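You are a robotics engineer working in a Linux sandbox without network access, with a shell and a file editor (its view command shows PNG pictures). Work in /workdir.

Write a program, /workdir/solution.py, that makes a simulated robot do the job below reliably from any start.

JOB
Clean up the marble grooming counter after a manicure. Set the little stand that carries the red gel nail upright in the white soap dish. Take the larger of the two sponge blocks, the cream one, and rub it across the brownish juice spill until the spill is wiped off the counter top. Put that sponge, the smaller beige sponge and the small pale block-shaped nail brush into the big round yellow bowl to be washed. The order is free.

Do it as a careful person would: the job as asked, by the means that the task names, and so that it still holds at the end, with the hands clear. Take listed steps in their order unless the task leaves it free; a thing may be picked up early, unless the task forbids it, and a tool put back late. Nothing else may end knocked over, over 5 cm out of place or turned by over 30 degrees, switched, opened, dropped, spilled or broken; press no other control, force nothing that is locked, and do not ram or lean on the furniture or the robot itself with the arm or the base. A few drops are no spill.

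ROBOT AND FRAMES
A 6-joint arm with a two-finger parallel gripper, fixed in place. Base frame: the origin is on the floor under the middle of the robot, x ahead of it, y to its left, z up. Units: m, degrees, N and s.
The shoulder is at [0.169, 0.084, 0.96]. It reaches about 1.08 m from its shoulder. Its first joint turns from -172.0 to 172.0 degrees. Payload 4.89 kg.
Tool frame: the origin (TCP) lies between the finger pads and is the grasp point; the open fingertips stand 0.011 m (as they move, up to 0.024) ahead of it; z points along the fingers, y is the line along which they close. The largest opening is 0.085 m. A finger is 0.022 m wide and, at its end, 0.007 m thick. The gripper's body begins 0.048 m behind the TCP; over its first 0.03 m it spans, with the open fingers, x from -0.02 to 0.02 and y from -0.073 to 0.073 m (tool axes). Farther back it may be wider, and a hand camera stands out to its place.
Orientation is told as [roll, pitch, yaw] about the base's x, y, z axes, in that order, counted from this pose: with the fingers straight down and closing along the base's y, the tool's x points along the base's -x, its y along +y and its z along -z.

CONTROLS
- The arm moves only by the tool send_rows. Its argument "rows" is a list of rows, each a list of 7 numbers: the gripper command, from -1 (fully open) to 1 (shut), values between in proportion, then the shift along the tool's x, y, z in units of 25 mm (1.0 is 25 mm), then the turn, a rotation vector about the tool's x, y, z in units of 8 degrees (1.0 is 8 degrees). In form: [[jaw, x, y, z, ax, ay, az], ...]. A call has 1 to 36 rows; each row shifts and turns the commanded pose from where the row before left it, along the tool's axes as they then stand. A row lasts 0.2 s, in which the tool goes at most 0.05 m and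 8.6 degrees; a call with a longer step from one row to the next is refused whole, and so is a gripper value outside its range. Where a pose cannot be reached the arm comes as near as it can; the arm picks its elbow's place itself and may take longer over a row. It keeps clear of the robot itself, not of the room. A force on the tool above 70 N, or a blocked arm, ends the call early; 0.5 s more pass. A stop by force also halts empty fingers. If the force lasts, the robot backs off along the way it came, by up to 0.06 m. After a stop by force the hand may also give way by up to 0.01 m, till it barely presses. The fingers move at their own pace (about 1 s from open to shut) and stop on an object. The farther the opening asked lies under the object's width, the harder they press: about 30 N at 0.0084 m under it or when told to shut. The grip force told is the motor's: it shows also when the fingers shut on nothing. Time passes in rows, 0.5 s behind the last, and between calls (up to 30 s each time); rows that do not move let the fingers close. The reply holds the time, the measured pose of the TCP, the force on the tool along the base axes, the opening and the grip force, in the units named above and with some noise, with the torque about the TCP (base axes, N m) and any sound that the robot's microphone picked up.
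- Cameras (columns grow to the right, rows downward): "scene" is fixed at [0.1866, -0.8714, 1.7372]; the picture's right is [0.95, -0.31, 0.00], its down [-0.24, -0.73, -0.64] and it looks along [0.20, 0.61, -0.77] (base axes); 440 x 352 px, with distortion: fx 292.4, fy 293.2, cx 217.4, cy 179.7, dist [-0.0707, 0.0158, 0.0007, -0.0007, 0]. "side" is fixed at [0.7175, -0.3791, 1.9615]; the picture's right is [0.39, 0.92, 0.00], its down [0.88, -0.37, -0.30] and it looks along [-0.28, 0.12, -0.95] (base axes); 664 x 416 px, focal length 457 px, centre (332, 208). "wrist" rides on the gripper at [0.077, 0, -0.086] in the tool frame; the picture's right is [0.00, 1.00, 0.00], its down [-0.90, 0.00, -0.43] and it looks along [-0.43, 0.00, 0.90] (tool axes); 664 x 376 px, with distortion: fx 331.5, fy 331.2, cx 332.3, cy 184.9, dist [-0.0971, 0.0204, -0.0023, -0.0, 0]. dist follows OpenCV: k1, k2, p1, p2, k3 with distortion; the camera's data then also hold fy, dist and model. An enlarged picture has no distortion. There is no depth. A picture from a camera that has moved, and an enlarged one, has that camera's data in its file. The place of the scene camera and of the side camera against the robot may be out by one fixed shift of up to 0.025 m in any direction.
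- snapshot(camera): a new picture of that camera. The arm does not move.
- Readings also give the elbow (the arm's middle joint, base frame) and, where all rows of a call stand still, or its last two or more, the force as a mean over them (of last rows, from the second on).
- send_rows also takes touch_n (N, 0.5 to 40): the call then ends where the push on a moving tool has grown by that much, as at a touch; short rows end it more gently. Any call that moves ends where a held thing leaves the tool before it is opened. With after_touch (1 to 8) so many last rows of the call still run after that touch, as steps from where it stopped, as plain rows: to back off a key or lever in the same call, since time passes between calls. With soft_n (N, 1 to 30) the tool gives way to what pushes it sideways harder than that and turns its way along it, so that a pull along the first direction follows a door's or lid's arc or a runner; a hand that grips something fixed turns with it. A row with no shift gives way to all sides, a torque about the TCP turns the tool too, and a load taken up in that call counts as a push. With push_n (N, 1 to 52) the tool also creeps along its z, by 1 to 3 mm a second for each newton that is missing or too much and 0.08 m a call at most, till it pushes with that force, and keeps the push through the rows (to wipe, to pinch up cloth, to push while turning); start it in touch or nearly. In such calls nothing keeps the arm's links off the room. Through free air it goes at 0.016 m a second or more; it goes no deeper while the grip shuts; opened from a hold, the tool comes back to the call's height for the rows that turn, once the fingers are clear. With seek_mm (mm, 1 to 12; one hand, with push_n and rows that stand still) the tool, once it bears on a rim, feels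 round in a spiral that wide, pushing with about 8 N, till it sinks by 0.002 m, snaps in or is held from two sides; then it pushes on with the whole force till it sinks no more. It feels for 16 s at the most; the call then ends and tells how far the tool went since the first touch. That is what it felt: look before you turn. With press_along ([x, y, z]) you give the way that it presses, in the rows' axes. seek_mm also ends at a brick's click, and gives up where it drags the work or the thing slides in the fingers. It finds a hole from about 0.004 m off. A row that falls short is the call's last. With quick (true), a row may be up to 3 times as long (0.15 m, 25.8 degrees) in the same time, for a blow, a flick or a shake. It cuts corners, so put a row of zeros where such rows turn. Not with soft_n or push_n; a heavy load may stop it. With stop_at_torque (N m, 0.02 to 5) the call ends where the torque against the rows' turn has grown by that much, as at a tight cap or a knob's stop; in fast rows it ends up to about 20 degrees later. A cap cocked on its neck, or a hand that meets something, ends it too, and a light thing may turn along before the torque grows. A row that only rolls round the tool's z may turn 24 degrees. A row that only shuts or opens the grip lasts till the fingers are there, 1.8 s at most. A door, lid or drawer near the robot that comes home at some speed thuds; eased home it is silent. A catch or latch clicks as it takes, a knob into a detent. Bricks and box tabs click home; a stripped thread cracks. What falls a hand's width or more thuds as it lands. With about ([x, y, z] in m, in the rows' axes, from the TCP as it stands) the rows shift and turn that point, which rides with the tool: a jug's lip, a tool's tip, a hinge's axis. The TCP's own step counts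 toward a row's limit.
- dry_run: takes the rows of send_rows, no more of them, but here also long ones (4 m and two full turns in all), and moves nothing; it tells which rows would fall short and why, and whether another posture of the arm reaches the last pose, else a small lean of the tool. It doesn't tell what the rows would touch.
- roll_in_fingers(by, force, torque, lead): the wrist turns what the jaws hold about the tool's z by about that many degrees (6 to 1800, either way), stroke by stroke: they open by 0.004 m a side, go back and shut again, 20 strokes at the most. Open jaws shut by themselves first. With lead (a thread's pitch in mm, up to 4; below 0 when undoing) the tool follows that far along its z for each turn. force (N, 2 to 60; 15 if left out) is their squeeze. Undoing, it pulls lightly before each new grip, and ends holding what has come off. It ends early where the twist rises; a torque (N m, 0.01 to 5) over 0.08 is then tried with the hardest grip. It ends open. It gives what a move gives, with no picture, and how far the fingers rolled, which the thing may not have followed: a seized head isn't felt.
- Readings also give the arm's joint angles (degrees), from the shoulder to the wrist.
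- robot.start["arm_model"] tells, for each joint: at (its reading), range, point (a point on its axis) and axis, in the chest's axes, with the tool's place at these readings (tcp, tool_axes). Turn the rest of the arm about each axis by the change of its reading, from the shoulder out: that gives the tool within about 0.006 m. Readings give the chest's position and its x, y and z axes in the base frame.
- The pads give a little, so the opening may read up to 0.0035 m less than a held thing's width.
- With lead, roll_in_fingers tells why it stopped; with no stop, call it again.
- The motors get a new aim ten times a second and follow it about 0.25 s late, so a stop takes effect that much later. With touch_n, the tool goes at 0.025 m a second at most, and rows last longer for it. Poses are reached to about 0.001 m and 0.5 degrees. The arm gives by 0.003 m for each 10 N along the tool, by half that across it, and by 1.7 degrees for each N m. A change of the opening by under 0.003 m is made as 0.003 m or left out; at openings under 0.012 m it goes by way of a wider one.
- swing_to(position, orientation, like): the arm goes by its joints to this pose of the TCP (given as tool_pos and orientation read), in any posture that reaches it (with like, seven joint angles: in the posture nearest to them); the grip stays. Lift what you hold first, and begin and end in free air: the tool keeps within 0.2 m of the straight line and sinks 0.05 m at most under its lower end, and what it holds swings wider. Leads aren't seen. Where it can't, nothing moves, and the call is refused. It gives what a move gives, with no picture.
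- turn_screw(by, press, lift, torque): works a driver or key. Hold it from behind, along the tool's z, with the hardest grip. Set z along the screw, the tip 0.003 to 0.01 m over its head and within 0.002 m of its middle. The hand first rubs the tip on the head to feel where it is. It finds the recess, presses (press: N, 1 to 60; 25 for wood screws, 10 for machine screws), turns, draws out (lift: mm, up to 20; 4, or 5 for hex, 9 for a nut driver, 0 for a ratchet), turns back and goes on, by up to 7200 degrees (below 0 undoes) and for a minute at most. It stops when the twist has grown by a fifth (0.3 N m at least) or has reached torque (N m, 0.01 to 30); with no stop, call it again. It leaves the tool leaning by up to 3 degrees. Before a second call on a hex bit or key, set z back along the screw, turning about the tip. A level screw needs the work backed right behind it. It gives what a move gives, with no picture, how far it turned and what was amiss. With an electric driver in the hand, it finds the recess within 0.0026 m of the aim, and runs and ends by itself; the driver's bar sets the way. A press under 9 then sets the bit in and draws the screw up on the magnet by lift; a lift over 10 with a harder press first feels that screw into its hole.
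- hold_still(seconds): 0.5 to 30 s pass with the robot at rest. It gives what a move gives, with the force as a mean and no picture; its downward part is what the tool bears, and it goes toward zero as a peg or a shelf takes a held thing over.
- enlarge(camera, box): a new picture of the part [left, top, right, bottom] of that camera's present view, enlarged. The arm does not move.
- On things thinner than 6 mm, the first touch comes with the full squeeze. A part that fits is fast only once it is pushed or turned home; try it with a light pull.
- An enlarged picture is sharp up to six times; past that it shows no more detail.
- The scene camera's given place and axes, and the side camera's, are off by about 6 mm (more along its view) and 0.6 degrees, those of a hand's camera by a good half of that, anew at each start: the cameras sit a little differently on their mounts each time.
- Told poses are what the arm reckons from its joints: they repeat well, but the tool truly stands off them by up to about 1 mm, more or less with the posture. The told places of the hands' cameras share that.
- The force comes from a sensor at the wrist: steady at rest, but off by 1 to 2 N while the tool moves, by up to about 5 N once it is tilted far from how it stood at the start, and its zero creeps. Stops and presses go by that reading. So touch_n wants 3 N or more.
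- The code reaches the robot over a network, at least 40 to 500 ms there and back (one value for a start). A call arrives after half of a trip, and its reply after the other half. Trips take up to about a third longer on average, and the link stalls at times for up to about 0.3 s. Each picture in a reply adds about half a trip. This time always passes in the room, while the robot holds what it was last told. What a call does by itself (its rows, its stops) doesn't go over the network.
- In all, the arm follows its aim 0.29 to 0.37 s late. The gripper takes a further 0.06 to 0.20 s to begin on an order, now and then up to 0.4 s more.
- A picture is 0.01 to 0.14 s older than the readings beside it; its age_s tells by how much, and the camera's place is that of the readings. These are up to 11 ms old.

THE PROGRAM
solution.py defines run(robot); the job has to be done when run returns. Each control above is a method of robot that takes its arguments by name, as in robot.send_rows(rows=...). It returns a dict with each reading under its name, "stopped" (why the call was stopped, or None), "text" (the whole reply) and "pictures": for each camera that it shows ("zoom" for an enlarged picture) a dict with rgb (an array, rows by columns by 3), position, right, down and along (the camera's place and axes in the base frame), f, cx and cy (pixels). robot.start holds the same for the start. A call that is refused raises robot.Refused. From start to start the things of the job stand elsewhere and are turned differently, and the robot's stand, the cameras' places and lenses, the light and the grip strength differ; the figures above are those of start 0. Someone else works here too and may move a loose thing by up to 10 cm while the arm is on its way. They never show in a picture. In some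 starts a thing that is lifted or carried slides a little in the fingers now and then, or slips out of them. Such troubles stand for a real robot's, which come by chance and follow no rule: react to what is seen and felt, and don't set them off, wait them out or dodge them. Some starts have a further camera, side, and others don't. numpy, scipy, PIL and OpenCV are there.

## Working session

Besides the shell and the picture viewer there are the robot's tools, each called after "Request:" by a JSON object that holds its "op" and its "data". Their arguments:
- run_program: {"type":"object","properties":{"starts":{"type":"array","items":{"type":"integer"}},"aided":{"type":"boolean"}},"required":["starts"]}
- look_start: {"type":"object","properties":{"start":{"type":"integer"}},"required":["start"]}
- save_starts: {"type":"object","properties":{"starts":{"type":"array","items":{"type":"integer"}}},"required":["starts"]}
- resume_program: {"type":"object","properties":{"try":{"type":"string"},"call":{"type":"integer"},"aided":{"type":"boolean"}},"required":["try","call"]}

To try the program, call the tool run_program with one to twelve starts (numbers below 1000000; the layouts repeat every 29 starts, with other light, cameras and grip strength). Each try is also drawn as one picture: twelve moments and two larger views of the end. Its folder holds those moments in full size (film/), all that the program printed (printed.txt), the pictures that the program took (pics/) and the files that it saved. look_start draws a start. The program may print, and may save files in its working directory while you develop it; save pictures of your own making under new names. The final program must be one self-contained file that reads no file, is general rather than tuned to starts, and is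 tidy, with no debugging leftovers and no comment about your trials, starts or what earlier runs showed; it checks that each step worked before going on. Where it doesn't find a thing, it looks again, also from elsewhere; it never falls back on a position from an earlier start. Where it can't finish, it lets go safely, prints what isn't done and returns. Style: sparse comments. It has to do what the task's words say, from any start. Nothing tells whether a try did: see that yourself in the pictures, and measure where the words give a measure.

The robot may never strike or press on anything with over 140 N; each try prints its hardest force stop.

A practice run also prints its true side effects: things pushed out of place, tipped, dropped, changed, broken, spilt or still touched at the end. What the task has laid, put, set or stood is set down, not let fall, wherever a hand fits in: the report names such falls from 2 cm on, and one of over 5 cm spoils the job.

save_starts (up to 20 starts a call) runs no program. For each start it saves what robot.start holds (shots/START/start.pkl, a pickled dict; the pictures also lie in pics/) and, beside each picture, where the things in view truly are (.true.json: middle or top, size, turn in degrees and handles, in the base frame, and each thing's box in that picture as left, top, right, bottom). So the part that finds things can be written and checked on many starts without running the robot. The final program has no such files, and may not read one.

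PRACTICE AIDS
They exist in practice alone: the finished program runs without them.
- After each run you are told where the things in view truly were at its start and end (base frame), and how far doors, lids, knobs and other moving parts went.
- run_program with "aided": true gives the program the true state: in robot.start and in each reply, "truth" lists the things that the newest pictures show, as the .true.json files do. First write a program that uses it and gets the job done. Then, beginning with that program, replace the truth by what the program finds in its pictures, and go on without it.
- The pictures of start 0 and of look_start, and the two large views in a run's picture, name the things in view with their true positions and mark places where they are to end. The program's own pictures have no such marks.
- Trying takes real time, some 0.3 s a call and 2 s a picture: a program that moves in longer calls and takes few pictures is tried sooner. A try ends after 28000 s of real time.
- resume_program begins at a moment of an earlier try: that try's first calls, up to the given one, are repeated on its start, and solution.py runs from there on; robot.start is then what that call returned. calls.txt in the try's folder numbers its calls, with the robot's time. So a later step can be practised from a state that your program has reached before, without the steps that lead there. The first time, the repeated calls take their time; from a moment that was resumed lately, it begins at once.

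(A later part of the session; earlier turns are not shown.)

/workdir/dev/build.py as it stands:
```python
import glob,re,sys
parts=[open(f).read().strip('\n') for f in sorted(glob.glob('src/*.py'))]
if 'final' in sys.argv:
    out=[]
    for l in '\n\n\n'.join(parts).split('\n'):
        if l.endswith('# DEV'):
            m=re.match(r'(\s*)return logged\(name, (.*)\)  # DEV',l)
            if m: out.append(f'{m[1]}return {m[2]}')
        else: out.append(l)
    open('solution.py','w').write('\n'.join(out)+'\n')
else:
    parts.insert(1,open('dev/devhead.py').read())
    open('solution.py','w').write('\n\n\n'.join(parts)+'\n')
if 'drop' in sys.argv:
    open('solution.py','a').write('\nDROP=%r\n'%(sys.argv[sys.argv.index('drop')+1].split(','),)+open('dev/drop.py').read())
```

```bash
cd /workdir && cat src/45_eyes.py src/48_plan.py
```

```text
LIKELY, SURE = 0.35, 0.5
SWEEP = ((0, -0.3), (-0.12, -0.33), (-0.28, -0.18), (-0.05, -0.15), (0.15, -0.3), (0.3, -0.18), (0.45, -0.32),
         (0.65, -0.25), (0.6, -0.08), (0.4, -0.08))


class Eyes:
    def __init__(self, robot, arm):
        self.robot, self.arm, self.world, self.frame = robot, arm, arm.world, arm.frame
        self.low, self.high = np.array([-0.55, -0.5]), np.array([0.9, 0.0])
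        self.surveyed = []

    def snapshot(self):
        picture = self.robot.snapshot(camera='wrist')['pictures']['wrist']
        keep(picture, self.arm, self.frame)  # DEV
        return View(picture, self.frame, carried(self.arm.pose, self.arm.hand))

    def sees(self, view, points, but=()):
        return view.shows(points) & self.faces(view, points, but)

    def faces(self, view, points, but):
        eye = view.camera()[0]
        return (np.linalg.norm((points - eye)[..., :2], axis=-1) < 0.5) & self.world.in_sight(eye, points, but)

    def look_at(self, target, distance, earlier=(), but=()):
        """Take a picture of the target from a free place, if possible from another side than the earlier ones."""
        here = self.arm.pose
        slant = np.radians(17 if self.arm.load is None else 6)
        options = combinations(here[3] + np.arange(-320, 321, 20), (-30, -15, 0, 15, 30), (-20, 0, 20), (1, 1.25, 1.6))
        poses = np.pad(options[:, :3], ((0, 0), (3, 0)))
        axes = tool_axes(poses)
        rays = axes @ (-np.sin(slant), 0, np.cos(slant))
        eyes = target - rays * distance * options[:, 3:]
        poses[:, :3] = eyes - axes @ HAND_CAMERA
        cost = np.linalg.norm(poses[:, :3] - here[:3], axis=1) + 0.0015 * abs(poses - here)[:, 3:].sum(1)
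        cost += 0.002 * abs(options[:, 1:3]).sum(1) + 0.8 * options[:, 3] + 3 * (0.85 + rays[:, 2]).clip(0)
        if self.arm.load is not None:
            cost += 0.15 * self.world.risk(poses[:, :3])
        for view in earlier:
            if view.shows(target):
                apart = np.linalg.norm(rays - unit(target - view.camera()[0]), axis=1)
                cost += 0.8 * (1 - apart / 0.45).clip(0) / len(earlier) ** 0.5
        order = np.flatnonzero(posture(self.frame, poses)[0])
        if (clear := self.world.in_sight(eyes[order], target, but)).any():
            order = order[clear]
        around = target + np.pad(0.015 * direction(np.arange(0, 360, 90)), ((0, 0), (0, 1)))
        cost[order] += 0.3 * (~self.world.in_sight(eyes[order, None], around, but)).sum(1)
        order = order[np.argsort(cost[order])][:300]
        for i in order[self.world.room(poses[order], self.arm.hand) > 0.022][:8]:
            if self.arm.travel(poses[i]):
                return self.snapshot()
        return None

    def survey(self):
        """Set the frame from the first pictures, then map the counter from well above it."""
        start = self.robot.start['pictures']
        first = [View(start['wrist'], self.frame, carried(self.arm.pose, self.arm.hand)),
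                 View(start['scene'], self.frame, np.zeros((0, 4)))]
        align_frame(first, self.frame, np.arange(0, 360, 1.0))
        views = self.surveyed = first[:1]
        for _ in range(3):
            for x, y in SWEEP:
                views += filter(None, [self.look_at(np.array([x, y, 0]), 0.44, views)])
            if align_frame(views, self.frame, np.arange(-5, 5.1, 0.2)) < 0.08:
                break
        calibrate(views, self.frame)
        align_frame(views, self.frame, np.arange(-3, 3.1, 0.2))
        calibrate(views, self.frame)
        self.frame.marble = marble_tint(views)
        log('frame', bearing(self.frame.axes[:, 0]), self.frame.origin, self.frame.mount, len(views))  # DEV
        for name in FIXTURES:
            if not self.enter(name) and (thing := self.search(name, views=views, looks=6)):
                self.world.put(name, thing)
        if not {'flosser', 'lamp'} <= self.world.things.keys():
            raise Mishap('the appliances that the arm has to keep clear of were not found')
        del self.world.bodies['unsurveyed']
        spot, close = self.world.open_spots(np.array([self.world.things['flosser'].place[0], 0, 0]))[0][0], []
        for _ in range(4):
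            close += filter(None, [self.look_at(spot, 0.27, close)])
        views += close
        calibrate(views, self.frame)
        log('frame', bearing(self.frame.axes[:, 0]), self.frame.origin, self.frame.mount, len(views))  # DEV
        for name in (*FIXTURES, 'dish', 'large sponge', 'small sponge', 'stand', 'brush', 'spill'):
            self.enter(name)
        self.world.bodies['clutter'] = find_clutter(views, self.world, self.low, self.high)
        for name in VESSEL:
            if name not in self.world.things:
                with contextlib.suppress(Mishap):
                    self.locate(name)

    def enter(self, name):
        thing = self.recognise(name, self.surveyed, self.low, self.high, SHAPES.get(name, [])[:1])
        if thing.score >= LIKELY:
            self.world.put(name, thing)
        return thing.score >= LIKELY

    def recognise(self, name, views, low, high, shapes=None):
        """The best fit of the named thing between two corners."""
        things = self.world.things
        low, high = np.maximum(low[:2], self.low), np.minimum(high[:2], self.high)
        if name in BODIES:  # the appliances stand along the wall
            high[1] = min(high[1], 0.3 - COUNTER_DEPTH)
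        if (low >= high).any():
            return Found(DISH, np.zeros(3), 0, -1)
        if name == 'dish':
            return logged(name, find_dish(views, low, high))  # DEV
        if name == 'spill':
            return logged(name, find_spill(views, self.world, low, high))  # DEV
        shapes = shapes or SHAPES[name]
        loose, bowl, spill = ([things[other].points for other in names if other in things and other != name]
                              for names in (LOOSE, ['bowl'], ['spill']))

        def sees(view, point):
            return view.depth(point) > 0.05 and self.faces(view, point, [name, 'clutter', *WASHED])

        def others(colour):
            return loose + bowl * (colour != 'red') + spill * (colour == 'brown')

        best = find(views, shapes, low, high, sees, others)
        if name in FIXTURES:
            return logged(name, best)  # DEV
        ground = self.world.ground(best, (*LOOSE, 'clutter'))
        if ground and best.score > LIKELY / 2:
            best = find(views, shapes, best.place - 0.02, best.place + 0.02, sees, others, ground)
        if name == 'brush' and spill:
            corners = np.maximum(low, spill[0].min(0)[:2]), np.minimum(high, spill[0].max(0)[:2])
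            if (corners[0] < corners[1]).all():
                fit = find(views, [only_top(shapes[0], 'marble')], *corners, sees, others)
                if fit.score > max(best.score, SURE + 0.1):
                    best = fit
        corners = [things['bowl'].place[:2] + out for out in (-0.05, 0.05)] if name in WASHED and bowl else None
        if corners and (corners[0] < high).all() and (corners[1] > low).all():
            heights = [things[other].points[:, 2].max() for other in self.world.contents('bowl') if other != name]
            tops = list(map(only_top, shapes, TOPS_IN_BOWL[name]))
            for z in (FLOOR['bowl'], *heights):
                fit = find(views, tops, *corners, sees, lambda _: loose, z)
                if fit.score > best.score and self.world.within('bowl', fit):
                    best = fit
        return logged(name, best)  # DEV

    def inspect(self, name, guess):
        """Confirm a thing near the guess by two close pictures that agree."""
        views, but = [], [name, *(() if name in VESSEL else VESSEL)]
        for _ in range(4):
            view = self.look_at(guess.middle, 0.2 + 1.5 * guess.shape.radius, views, but)
            if view is None:
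                return None
            views = [*views[-1:], view]
            window = guess.place - 0.12, guess.place + 0.12
            if len(views) == 2 and (thing := self.recognise(name, views, *window)).score >= SURE:
                return thing
            if (thing := self.recognise(name, [view], *window)).score >= LIKELY:
                guess = thing
            elif len(views) == 2:
                return None
        return None

    def search(self, name, near=None, views=(), looks=16):
        """Look over the counter, first near the given place and wherever the pictures so far don't reach."""
        grid, views = Grid(self.low, self.high, 0.02), list(views)
        cells = np.pad(grid.point(grid.cells), ((0, 0), (0, 0), (0, 1)), constant_values=0.025)
        but = (name, 'unsurveyed')
        wanted = 1.0 * (self.world.gaps(np.pad(cells, ((0, 0), (0, 0), (0, 1)))[..., None, :], but) > 0.008)
        if near is not None:
            wanted *= 0.01 + np.exp(-np.linalg.norm(cells - near, axis=-1) / 0.1)
        for view in views:
            wanted[self.sees(view, cells, but)] *= 0.15
        for _ in range(looks):
            around = abs(ndimage.uniform_filter(wanted, 7, mode='constant'))
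            target = cells.reshape(-1, 3)[np.argmax(wanted * around ** 0.5)]
            view = self.look_at(target, 0.33, views, but)
            wanted[np.linalg.norm(cells - target, axis=-1) < 0.05] *= 0.3
            if view is not None:
                views.append(view)
                wanted[self.sees(view, cells, but)] *= 0.15
                guess = self.recognise(name, [view], self.low, self.high)
                if guess.score >= LIKELY and (thing := self.inspect(name, guess)):
                    return thing
        return None

    def locate(self, name):
        """Find a thing afresh and enter it in the world."""
        guess = self.world.things.get(name)
        if guess is None:
            thing = self.search(name, views=self.surveyed)
        else:
            thing = self.inspect(name, guess) or self.search(name, guess.place)
        if thing is not None:
            for other in self.world.contents(name) if name in FLOOR else ():
                carried_along = self.world.things[other]
                carried_along.place += thing.place - guess.place
                self.world.put(other, carried_along)
            self.world.put(name, thing)
            self.world.bodies['clutter'] = [solid for solid in self.world.bodies['clutter']
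                                            if np.linalg.norm((solid.points.mean(0) - thing.middle)[:2]) > 0.022]
        return thing

    def still_there(self, name, tolerance):
        """Check from where the hand is that a thing lies as it was found."""
        known, view = self.world.things[name], self.snapshot()
        if self.faces(view, known.points, [name]).mean() < 0.6:
            return True
        thing = self.recognise(name, [view], known.place - 0.02, known.place + 0.02, [known.shape])
        turn = abs(wrap((thing.yaw - known.yaw) * 2)) / 2 if name in VESSEL else 0
        log('moved?', name, thing.place - known.place, turn)  # DEV
        shift = np.linalg.norm((thing.middle - known.middle)[:2])
        return thing.score >= LIKELY / 2 and shift < tolerance and turn < 20

    def remains_of(self, spill):
        """The places in and round the spill that still look stained, and those in it not seen twice."""
        places = spill.points[:, :2]
        grid, views = Grid(places.min(0) - 0.03, places.max(0) + 0.03, 0.0015), []
        columns, rows = np.round((places - grid.low) / grid.step).astype(int).T
        unseen = places
        for _ in range(6):
            views += filter(None, [self.look_at(np.append(unseen.mean(0), 0), 0.27, views)])
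            stained, seen = find_stain(views, self.world, grid, 0.09)
            unseen = places[seen[rows, columns] < 2]
            log('left', stained.sum(), (stained & (seen >= 2)).sum(), 'unseen', len(unseen))  # DEV
            if not len(unseen):
                break
        return np.concatenate([grid.point(grid.cells[stained & (seen >= 2)]), unseen])
HOVER = 0.07
SLIDE = 0.03

# turn: from the thing's yaw; span and width: the openings that just clear it and that hold it; band: the heights
# that are gripped; low: the height of the pads' lowest corner; aside: how far off their middle it is held.
Grip = collections.namedtuple('Grip', 'turn span width band low cost aside', defaults=(0, 0))

# A way for all three things to lie side by side on the bowl's floor: x, y and yaw.
PACKING = {'large sponge': (0, 0.024, 0), 'small sponge': (-0.018, -0.03, 0), 'brush': (0.025, -0.033, 90)}


class Grasp:
    """A way to hold a thing: the tool's pose, the opening that clears it, and the thing in the tool frame."""

    def __init__(self, name, thing, pose, grip, opening):
        self.name, self.thing, self.pose, self.grip, self.opening = name, thing, pose, grip, opening
        points = thing.shape.points
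        points = np.concatenate([points, points * (0, 1, 1), points * (1, 0, 1)])
        points = points[np.unique(np.round(points / 0.005), axis=0, return_index=True)[1]]
        self.balls = np.pad((thing.world(points) - pose[:3]) @ tool_axes(pose), ((0, 0), (0, 1)))
        self.middle = (thing.middle - pose[:3]) @ tool_axes(pose)

    def poses_over(self, spots, turns):
        """Poses that bring the thing's middle over the spots, and it or the fingertips down to their height."""
        poses = np.pad(turns, ((0, 0), (3, 0)))
        axes = tool_axes(poses)
        ends = np.concatenate([self.balls, finger_ends(self.grip.width)])[:, :3]
        poses[:, :2] = spots[:, :2] - (axes @ self.middle)[:, :2]
        poses[:, 2] = spots[:, 2] - (axes[:, 2] @ ends.T).min(1)
        return poses

    def pitches(self, *reliefs):
        """The tool's pitch, brought nearer to plumb by up to each of these angles."""
        return {self.pose[4] - np.clip(self.pose[4], -by, by) for by in reliefs}

    def thing_at(self, pose):
        turn = pose[3] - self.pose[3]
        middle = pose[:3] + tool_axes(pose) @ self.middle
        place = middle + about_z(turn) @ (self.thing.place - self.thing.middle)
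        return Found(self.thing.shape, place, self.thing.yaw + turn, 0.0)


def is_fallen(name, thing):
    return name == 'stand' and any(thing.shape.tipped)


def grips_of(name, thing):
    length, width, height = np.ptp(thing.shape.points, axis=0)
    if is_fallen(name, thing):
        yield Grip(0, 0.034, 0.034, (0.012, 0.021), 0.007)
    elif name == 'stand':
        for turn in range(-90, 90, 15):
            slant = abs(direction(turn)[1])
            for low, aside in ((0.011, 0), (0.018, -0.004), (0.018, 0.004)):
                cost = 0.7 * slant + 80 * abs(aside)
                yield Grip(turn, 0.0132 + 0.0128 * slant, 0.0132, (0.028, 0.032), low, cost, aside)
            yield Grip(turn, 0.034, 0.034, (0, 0.005), 0.001, 0.7)
    else:
        for turn, span, cost in ((0, width, 0), (90, length, 0.3 + (length > 0.07))):
            if name == 'brush':
                yield Grip(turn, span, span, (0, height if any(thing.shape.tipped) else 0.007), 0.001, cost)
            else:
                yield Grip(turn, span, 0.63 * span, (0, height), max(0.009, height - 0.035), cost)


def grasps_of(name, world, failed, least_room=-0.002):
    """Free grasps of the thing, the best first; those like a pose that has failed come later."""
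    thing = world.things[name]
    pad = combinations(np.linspace(-0.011, 0.011, 23), [0], np.linspace(-0.036, 0, 37))
    rolls = (0, -8, 8) if 'sponge' in name else (0,)
    fallen = is_fallen(name, thing)
    aim = thing.world(thing.shape.parts[0][1].mean(0)) if fallen else thing.middle
    ranked = []
    for grip in grips_of(name, thing):
        poses = []
        for pitch, roll in combinations(range(-50, 51, 5), rolls):
            axes = tool_axes([0, 0, 0, 0, pitch, roll])
            points = (pad + fingertip(grip.width) * UP) @ axes.T
            lift = grip.low + abs(axes[2, 1]) * grip.width / 2 - points[:, 2].min()
            gripped = points[(points[:, 2] + lift >= grip.band[0]) & (points[:, 2] + lift <= grip.band[1])].mean(0)
            gripped[0] += grip.aside
            for yaw in thing.yaw + grip.turn + np.arange(-540, 361, 180):
                poses.append([*(aim - about_z(yaw) @ gripped)[:2], thing.place[2] + lift, yaw, pitch, roll])
        poses = np.array(poses)
        # A fallen stand is best taken with the hand leaning over its nail, so that it can be turned upright.
        leans = poses[:, 4:] - fallen * np.outer(direction(poses[:, 3] - thing.yaw)[:, 0], (45, 0))
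        cost = grip.cost + abs(leans) @ (0.012, 0.04)
        cost += sum(0.4 * (abs(poses - pose) < (0.008, 0.008, 1, 10, 7, 7)).all(1) for pose in failed)
        for slack, extra in ((0.011, 0), (0.005, 0.25)):
            opening = min(grip.span + 2 * slack, FULL_OPENING)
            rooms = np.minimum(*(world.room(poses, hand_balls(w), [name], top=False) for w in (opening, grip.width)))
            costs = cost + extra + 70 * (0.014 - rooms).clip(0) + 200 * (0.005 - rooms).clip(0)
            ranked += [(costs[i], rooms[i], poses[i], grip, opening) for i in np.flatnonzero(rooms > least_room)]
    for _, room, pose, grip, opening in sorted(ranked, key=lambda item: item[0]):
        grasp, hand = Grasp(name, thing, pose, grip, opening), hand_balls(opening)
        line = np.linspace(pose, backed(pose, HOVER), 12)
        if (world.room(line, hand, [name], top=False).min() >= min(room, 0.008) - 0.002
                and world.room(line[-1:], np.concatenate([hand, grasp.balls]), [name])[0] > 0.008):
            log('grasp', name, pose, 'w', grip.width, opening, 'room', room, _)  # DEV
            yield grasp


def footprints(shape, middles, yaws):
    half = np.ptp(shape.points, axis=0) / 2
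    along, across = (half[i] * direction(np.asarray(yaws) + 90 * i) for i in (0, 1))
    return np.stack([middles[..., :2] + a * along + b * across for a, b in ((1, 1), (-1, 1), (-1, -1), (1, -1))], -2)


def overlap(a, b):
    """How deep rectangles, given by their corners, reach into each other."""
    a, b = np.broadcast_arrays(a, b)
    axes = unit(np.concatenate([np.diff(corners[..., :3, :], axis=-2) for corners in (a, b)], -2)).swapaxes(-1, -2)
    a, b = a @ axes, b @ axes
    return np.minimum(a.max(-2) - b.min(-2), b.max(-2) - a.min(-2)).min(-1).clip(0)


def places_in_bowl(grasp, world):
    """Poses and costs for laying the thing beside those in the bowl, with room left for those to come."""
    bowl = world.things['bowl']
    radii, angles, yaws = combinations(np.arange(0.004, 0.047, 0.003), range(0, 360, 15), range(0, 180, 10)).T
    spots = bowl.place + np.pad(radii[:, None] * direction(angles), ((0, 0), (0, 1))) + FLOOR['bowl'] * UP
    own = footprints(grasp.thing.shape, spots, yaws + grasp.thing.yaw - grasp.pose[3])
    fits = np.linalg.norm(own - bowl.place[:2], axis=-1).max(1) < 0.071
    own, spots, radii, angles, yaws = (a[fits] for a in (own, spots, radii, angles, yaws))
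    contents = [world.things[name] for name in world.contents('bowl')]
    laid = [footprints(thing.shape, thing.middle, thing.yaw) for thing in contents]
    cost = np.zeros(len(own))
    for thing, corners in zip(contents, laid):
        depth = overlap(own, corners - 0.003 * unit(thing.middle[:2] - corners))
        spots[depth > 0.008, 2] = spots[depth > 0.008, 2].clip(thing.points[:, 2].max())
        cost += 200 * depth
    turns, sides = combinations(range(0, 360, 15), (-1, 1)).T
    taken = np.zeros((len(own), len(turns)))
    for name, (x, y, yaw) in PACKING.items():
        if name not in (grasp.name, *world.contents('bowl')):
            slots = bowl.place[:2] + x * sides[:, None] * direction(turns) + y * direction(turns + 90)
            slots = footprints(SHAPES[name][0], slots, turns + yaw)
            taken += overlap(own[:, None], slots) + sum(overlap(corners, slots) for corners in laid)
    cost += 150 * taken.min(1)
    options = combinations(range(len(own)), range(-360, 360, 180), grasp.pitches(0, 15, 30))
    index = options[:, 0].astype(int)
    yaws = yaws[index] + options[:, 1]
    outward = radii[index] * np.sin(np.radians(angles[index] - yaws))
    rolls = 700 * (outward - outward.clip(-0.012, 0.012))  # near the wall the hand leans away from it
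    poses = grasp.poses_over(spots[index], np.column_stack([yaws, options[:, 2], rolls]))
    return poses, cost[index] + 0.02 * abs(poses[:, 4:] - grasp.pose[4:]).sum(1)


def places_in_dish(grasp, world):
    dish = world.things['dish']
    options = combinations((-0.008, 0, 0.008), dish.yaw + np.arange(-360, 360, 15), grasp.pitches(0, 8, 16), [0])
    spots = dish.world(options[:, :1] * (1, 0, 0) + FLOOR['dish'] * UP)
    poses = grasp.poses_over(spots, options[:, 1:])
    return poses, 20 * abs(options[:, 0]) + 0.03 * abs(poses[:, 4] - grasp.pose[4])


def places_on_counter(grasp, world):
    """Poses and costs for setting the thing down in the open: level, or a stand as near upright as may be."""
    spots, cost = world.open_spots(grasp.thing.place)
    options = combinations(range(len(spots)), range(-360, 360, 30), range(-60, 61, 10), [0])
    index = options[:, 0].astype(int)
    poses = grasp.poses_over(spots[index], options[:, 1:])
    top = about_z(grasp.thing.yaw) @ grasp.thing.shape.turn[:, 2] if grasp.name == 'stand' else UP
    return poses, cost[index] + 3 * np.arccos((tool_axes(poses)[:, 2] @ (top @ tool_axes(grasp.pose))).clip(-1, 1))


def places_for(grasp, world, vessel, yaw_now):
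    """Free poses that set the held thing down in the vessel, each with a hover above it, the best first."""
    poses, cost = {'bowl': places_in_bowl, 'dish': places_in_dish, None: places_on_counter}[vessel](grasp, world)
    order = np.flatnonzero(posture(world.frame, poses)[0])
    order = order[np.argsort((cost + 0.0007 * abs(poses[:, 3] - yaw_now))[order])]
    hand = np.concatenate([hand_balls(grasp.opening), grasp.balls - (0, 0, 0, 0.003)])
    but = world.contents('bowl')
    rise = world.things[vessel].points[:, 2].max() + 0.024 - FLOOR[vessel] if vessel else 0.05
    for batch in np.array_split(order, len(order) // 200 + 1):
        for pose in poses[batch[world.room(poses[batch], hand, but, top=False) > 0.006]]:
            line = np.linspace(pose, shifted(pose, rise * UP), 12)
            if world.room(line, hand, but, top=False).min() > 0.005 and world.room(line[-1:], hand)[0] > 0.01:
                yield pose, line[-1]


def slides_of_bowl(name, world):
    """Ways for shut fingers to enter the bowl and slide it a little away from the named thing, the best first."""
    bowl, hand = world.things['bowl'], hand_balls(0)
    away = bowl.place - world.things[name].place
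    moving = ['bowl', *world.contents('bowl')]
    for turn in (0, 20, -20, 40, -40, 60, -60):
        along = about_z(turn) @ unit(away * (1, 1, 0))
        moved = np.pad(bowl.points + SLIDE * along, ((0, 0), (0, 1)))
        if (bowl.place + SLIDE * along)[1] > -0.085 or world.gaps(moved[None], [name, *moving])[0] < 0.008:
            continue
        for halves in range(-2, 3):
            middle = np.array([*bowl.place[:2], 0.062, bearing(along) + 180 * halves, 15 if halves % 2 else -15, 0])
            way = np.array([shifted(middle, out * along + up * UP) for out, up in (
                (0.045, 0.09), (0.045, 0), (0.061 + SLIDE, 0), (0.045 + SLIDE, 0), (0.045 + SLIDE, 0.09))])
            if world.room(way[:2], hand).min() > 0.003 and world.room(way[2:], hand, moving).min() > 0.008:
                yield way


def strokes_over(stain, grasp, world, hand, yaw_now):
    """Ways that rub the held sponge to and fro over all of the stain, the best first."""
    half = np.ptp(grasp.balls[:, :2], axis=0) / 2
    ranked = []
    for yaw, beyond in combinations(yaw_now + np.arange(-180, 181, 15), (0.03, 0.02, 0.01)):
        local = stain @ about_z(yaw)[:2, :2]
        low, high = local.min(0), local.max(0)
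        inset = np.minimum(half - beyond * np.array([0.6, 1]), (high - low) / 2 - (0, 0.012))
        low, high = low + inset, high - inset
        lanes = np.linspace(low[0], high[0], int(np.ceil((high[0] - low[0]) / (0.6 * half[0]))) + 1)
        spots = np.array([(x, y, 0) for x in lanes for y in (low[1], high[1], low[1])]) @ about_z(yaw).T
        way = grasp.poses_over(spots, np.tile([yaw, *grasp.pose[4:]], (len(spots), 1)))
        poses = between(way, 0.02, 8)
        room = world.room(np.concatenate([poses, shifted(way[[0, -1]], 0.05 * UP)]), hand, top=False).min()
        if room > 0.003:
            ranked.append((70 * max(0.015 - room, 0) - 40 * beyond + 0.002 * abs(yaw - yaw_now), way))
    return [way for _, way in sorted(ranked, key=lambda item: item[0])]
```

```bash
cd /workdir && cat src/50_job.py; python dev/build.py final && python dev/lint.py; python dev/build.py
```

```text
UNDONE = {'brush': 'the nail brush is not in the bowl', 'small sponge': 'the small sponge is not in the bowl',
          'stand': 'the stand with the red nail is not upright in the dish', 'spill': 'the spill is not wiped off',
          'large sponge': 'the large sponge is not in the bowl'}
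PASSES = 6
TOLERANCE = {'bowl': 0.012, 'dish': 0.006}


class Job:
    def __init__(self, robot):
        self.world = World(Frame())
        self.arm = Arm(robot, self.world)
        self.eyes = Eyes(robot, self.arm)
        self.troubles = (Mishap, robot.Refused)
        self.done = dict.fromkeys(UNDONE, False)
        self.passes = 0
        self.failed_grasps = []
        self.doubts = 0
        self.bowl_slid = False

    def has_to_wipe(self, name):
        return name == 'large sponge' and 'spill' in self.world.things and self.passes < PASSES

    def at_goal(self, name):
        thing = self.world.things[name]
        return self.world.within(VESSEL[name], thing) and not is_fallen(name, thing)

    def bowl_in_the_way(self, name):
        things = self.world.things
        if self.bowl_slid or 'bowl' not in things:
            return False
        if not 0.07 < np.linalg.norm(things[name].place - things['bowl'].place) < 0.15:
            return False
        return len(self.failed_grasps) > 2 or next(grasps_of(name, self.world, [], 0.002), None) is None

    def slide_bowl(self, name):
        arm, self.bowl_slid = self.arm, True
        arm.grip(0)
        for way in itertools.islice(slides_of_bowl(name, self.world), 6):
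            if arm.travel(way[0]) and arm.reaches(way[1:]):
                if arm.follow(way[1:2], 0.004, touch_n=4):
                    arm.follow(way[:1], 0.012)
                else:
                    arm.follow(way[2:3], 0.003, touch_n=15)
                    log('slid', arm.pose - way[2], arm.state['contact_force'])  # DEV
                    arm.follow([arm.pose + pose - way[2] for pose in way[3:]], 0.012)
                break
        self.eyes.locate('bowl')

    def move_in(self, grasp):
        """Go to the grasp. Fingers that go right down feel for the ground; returns how much higher it lies."""
        arm, feel = self.arm, grasp.grip.low < 0.003
        arm.follow([backed(grasp.pose, 0.04)], 0.012)
        touched = arm.follow([backed(grasp.pose, -0.014 * feel)], 0.003, touch_n=4)
        rise = carried(arm.pose, finger_ends(arm.width))[:, 2].min() - grasp.thing.place[2] if feel else 0
        log('down', touched, arm.pose - grasp.pose, 'rise', rise)  # DEV
        if not -0.009 < rise < 0.006 or touched and arm.pose[2] > grasp.pose[2] + rise + 0.004:
            raise Mishap('the fingers met something')
        if feel:
            arm.follow([shifted(grasp.pose, (rise + 0.0005) * UP)], 0.003)
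        return rise

    def pick(self, name):
        arm = self.arm
        for grasp in itertools.islice(grasps_of(name, self.world, self.failed_grasps), 25):
            hover, grip = backed(grasp.pose, HOVER), grasp.grip
            arm.grip(grasp.opening)
            if arm.travel(hover) and arm.reaches([grasp.pose]):
                break
        else:
            raise Mishap('there is no free grasp')
        self.failed_grasps.append(grasp.pose)
        if not self.eyes.still_there(name, 0.003 + 0.001 * len(self.failed_grasps)):
            raise Mishap('it lies elsewhere')
        rise, soft = self.move_in(grasp), 'sponge' in name
        arm.grip(0.6 * grip.span if soft else 0)
        log('grip', arm.width, arm.state['grasp_force'])  # DEV
        if not (arm.holds() and (soft or grip.width - 0.004 < arm.width < grip.span + 0.006)):
            arm.grip(grasp.opening)
            raise Mishap('the grip missed')
        clear = min(max(grip.span + 0.004, arm.width + 0.009), FULL_OPENING)
        arm.load = Grasp(name, grasp.thing, shifted(arm.pose, -rise * UP), grip, clear)
        del self.world.things[name], self.world.bodies[name]
        if grasp.thing.place[2] == 0:
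            self.world.frame.move(0, rise * UP)
        arm.follow([shifted(arm.pose, 0.003 * UP), hover], 0.012)
        self.failed_grasps.clear()

    def carry(self, vessels):
        """Bring the held thing over a place in the first vessel that has one; None stands for the open counter."""
        arm = self.arm
        for vessel in vessels:
            for pose, hover in itertools.islice(places_for(arm.load, self.world, vessel, arm.pose[3]), 8):
                if arm.travel(hover) and arm.reaches([pose]):
                    return vessel, pose, hover
        raise Mishap('there is no free place')

    def place(self):
        arm, name = self.arm, self.arm.load.name
        vessel, pose, hover = self.carry([None] if is_fallen(name, arm.load.thing) else [VESSEL[name], None])
        if vessel and not self.eyes.still_there(vessel, TOLERANCE[vessel] + 0.006 * self.doubts):
            self.doubts += 1
            self.eyes.locate(vessel)
            raise Mishap(f'the {vessel} stands elsewhere')
        touched = arm.follow([shifted(pose, -0.035 * UP)], 0.003, touch_n=3.5)
        log('set', name, vessel, touched, pose, arm.pose - pose, arm.state['contact_force'])  # DEV
        if not touched or arm.pose[2] > pose[2] + (0.02 if name == 'stand' else 0.035):
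            arm.follow([hover], 0.012)
            self.eyes.locate(VESSEL[name])
            raise Mishap('it did not come to rest in its place')
        self.let_go()

    def set_aside(self):
        """Set the held thing down on a free part of the counter, or else right below."""
        arm = self.arm
        with contextlib.suppress(*self.troubles):
            self.carry([None])
        with contextlib.suppress(*self.troubles):
            arm.follow([shifted(arm.pose, -arm.pose[2] * UP)], 0.003, touch_n=4)
        with contextlib.suppress(*self.troubles):
            self.let_go()

    def let_go(self):
        arm, load = self.arm, self.arm.load
        thing, arm.load = load.thing_at(arm.pose), None
        arm.grip(load.opening)
        try:
            arm.withdraw(0.09)
        finally:
            self.world.put(load.name, thing)

    def rub(self, stain):
        arm = self.arm
        for way in strokes_over(stain, arm.load, self.world, arm.hand, arm.pose[3])[:6]:
            if arm.travel(shifted(way[0], 0.04 * UP)):
                break
        else:
            raise Mishap('there is no room to wipe')
        touched = arm.follow([shifted(way[0], -0.02 * UP)], 0.003, touch_n=3.5)
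        log('wipe', touched, way[0], arm.pose - way[0], len(way))  # DEV
        if not touched or arm.pose[2] > way[0, 2] + 0.02:
            raise Mishap('the sponge did not meet the top')
        for pose in way[1:]:
            arm.follow([np.array([*pose[:2], arm.pose[2], *pose[3:]])], 0.015, push_n=6)
            log('  rub', arm.pose[2], arm.state['contact_force'], arm.state['grasp_force'])  # DEV
        arm.follow([shifted(arm.pose, 0.05 * UP)], 0.015)

    def wipe(self):
        spill = self.world.things['spill']
        stain = spill.points[:, :2]
        while self.passes < PASSES:
            self.passes += 1
            self.rub(stain)
            stain = self.eyes.remains_of(spill)
            if len(stain) < 10:
                self.done['spill'] = True
                del self.world.things['spill']
                return

    def recover(self):
        arm, load = self.arm, self.arm.load
        if load is not None and not arm.holds():
            thing, arm.load = load.thing_at(arm.pose), None
            thing.place[2] = 0
            self.world.things[load.name] = thing
        if arm.pose[2] < 0.08:
            arm.withdraw(0.05)

    def advance(self, name):
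        """Take the next step with a thing. Returns False when there is nothing more to do for it."""
        if self.arm.load is None:
            if name == 'large sponge' and not self.passes:
                self.eyes.locate('spill')
            if not (VESSEL[name] in self.world.things or self.eyes.locate(VESSEL[name])) or not self.eyes.locate(name):
                return False
            self.done[name] = self.at_goal(name)
            if self.done[name] and not self.has_to_wipe(name):
                return False
            self.done[name] = False
            if self.bowl_in_the_way(name):
                self.slide_bowl(name)
                return True
            self.pick(name)
        if self.has_to_wipe(name):
            self.wipe()
        self.place()
        return True

    def clear_away(self, name):
        self.failed_grasps, self.doubts = [], 0
        for _ in range(10):
            try:
                if not self.advance(name):
                    return
            except self.troubles as trouble:
                print(f'{name}: {trouble}')
                log('MISHAP', name, trouble, self.arm.pose, self.arm.width, self.arm.state['grasp_force'])  # DEV
                with contextlib.suppress(*self.troubles):
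                    self.recover()
        if self.arm.load is not None:
            self.set_aside()

    def work(self):
        self.eyes.survey()
        for name in VESSEL:
            self.clear_away(name)
        self.eyes.locate('dish')
        for name in VESSEL:
            if name == 'stand' or not self.done[name]:
                self.clear_away(name)


def run(robot):
    job = Job(robot)
    ROBOT.append(job)  # DEV
    try:
        job.work()
    except Exception as error:
        log(__import__('traceback').format_exc())  # DEV
        print(f'Cannot go on: {error}')
        if job.arm.load is not None:
            job.set_aside()
    pickle.dump(KEPT, open('kept.pkl', 'wb'))  # DEV
    undone = [words for name, words in UNDONE.items() if not job.done[name]]
    print('Not done, or not seen to be: ' + '; '.join(undone) + '.' if undone else 'All done.')
unused def run
undefined []
long [] dev [] 1530
```

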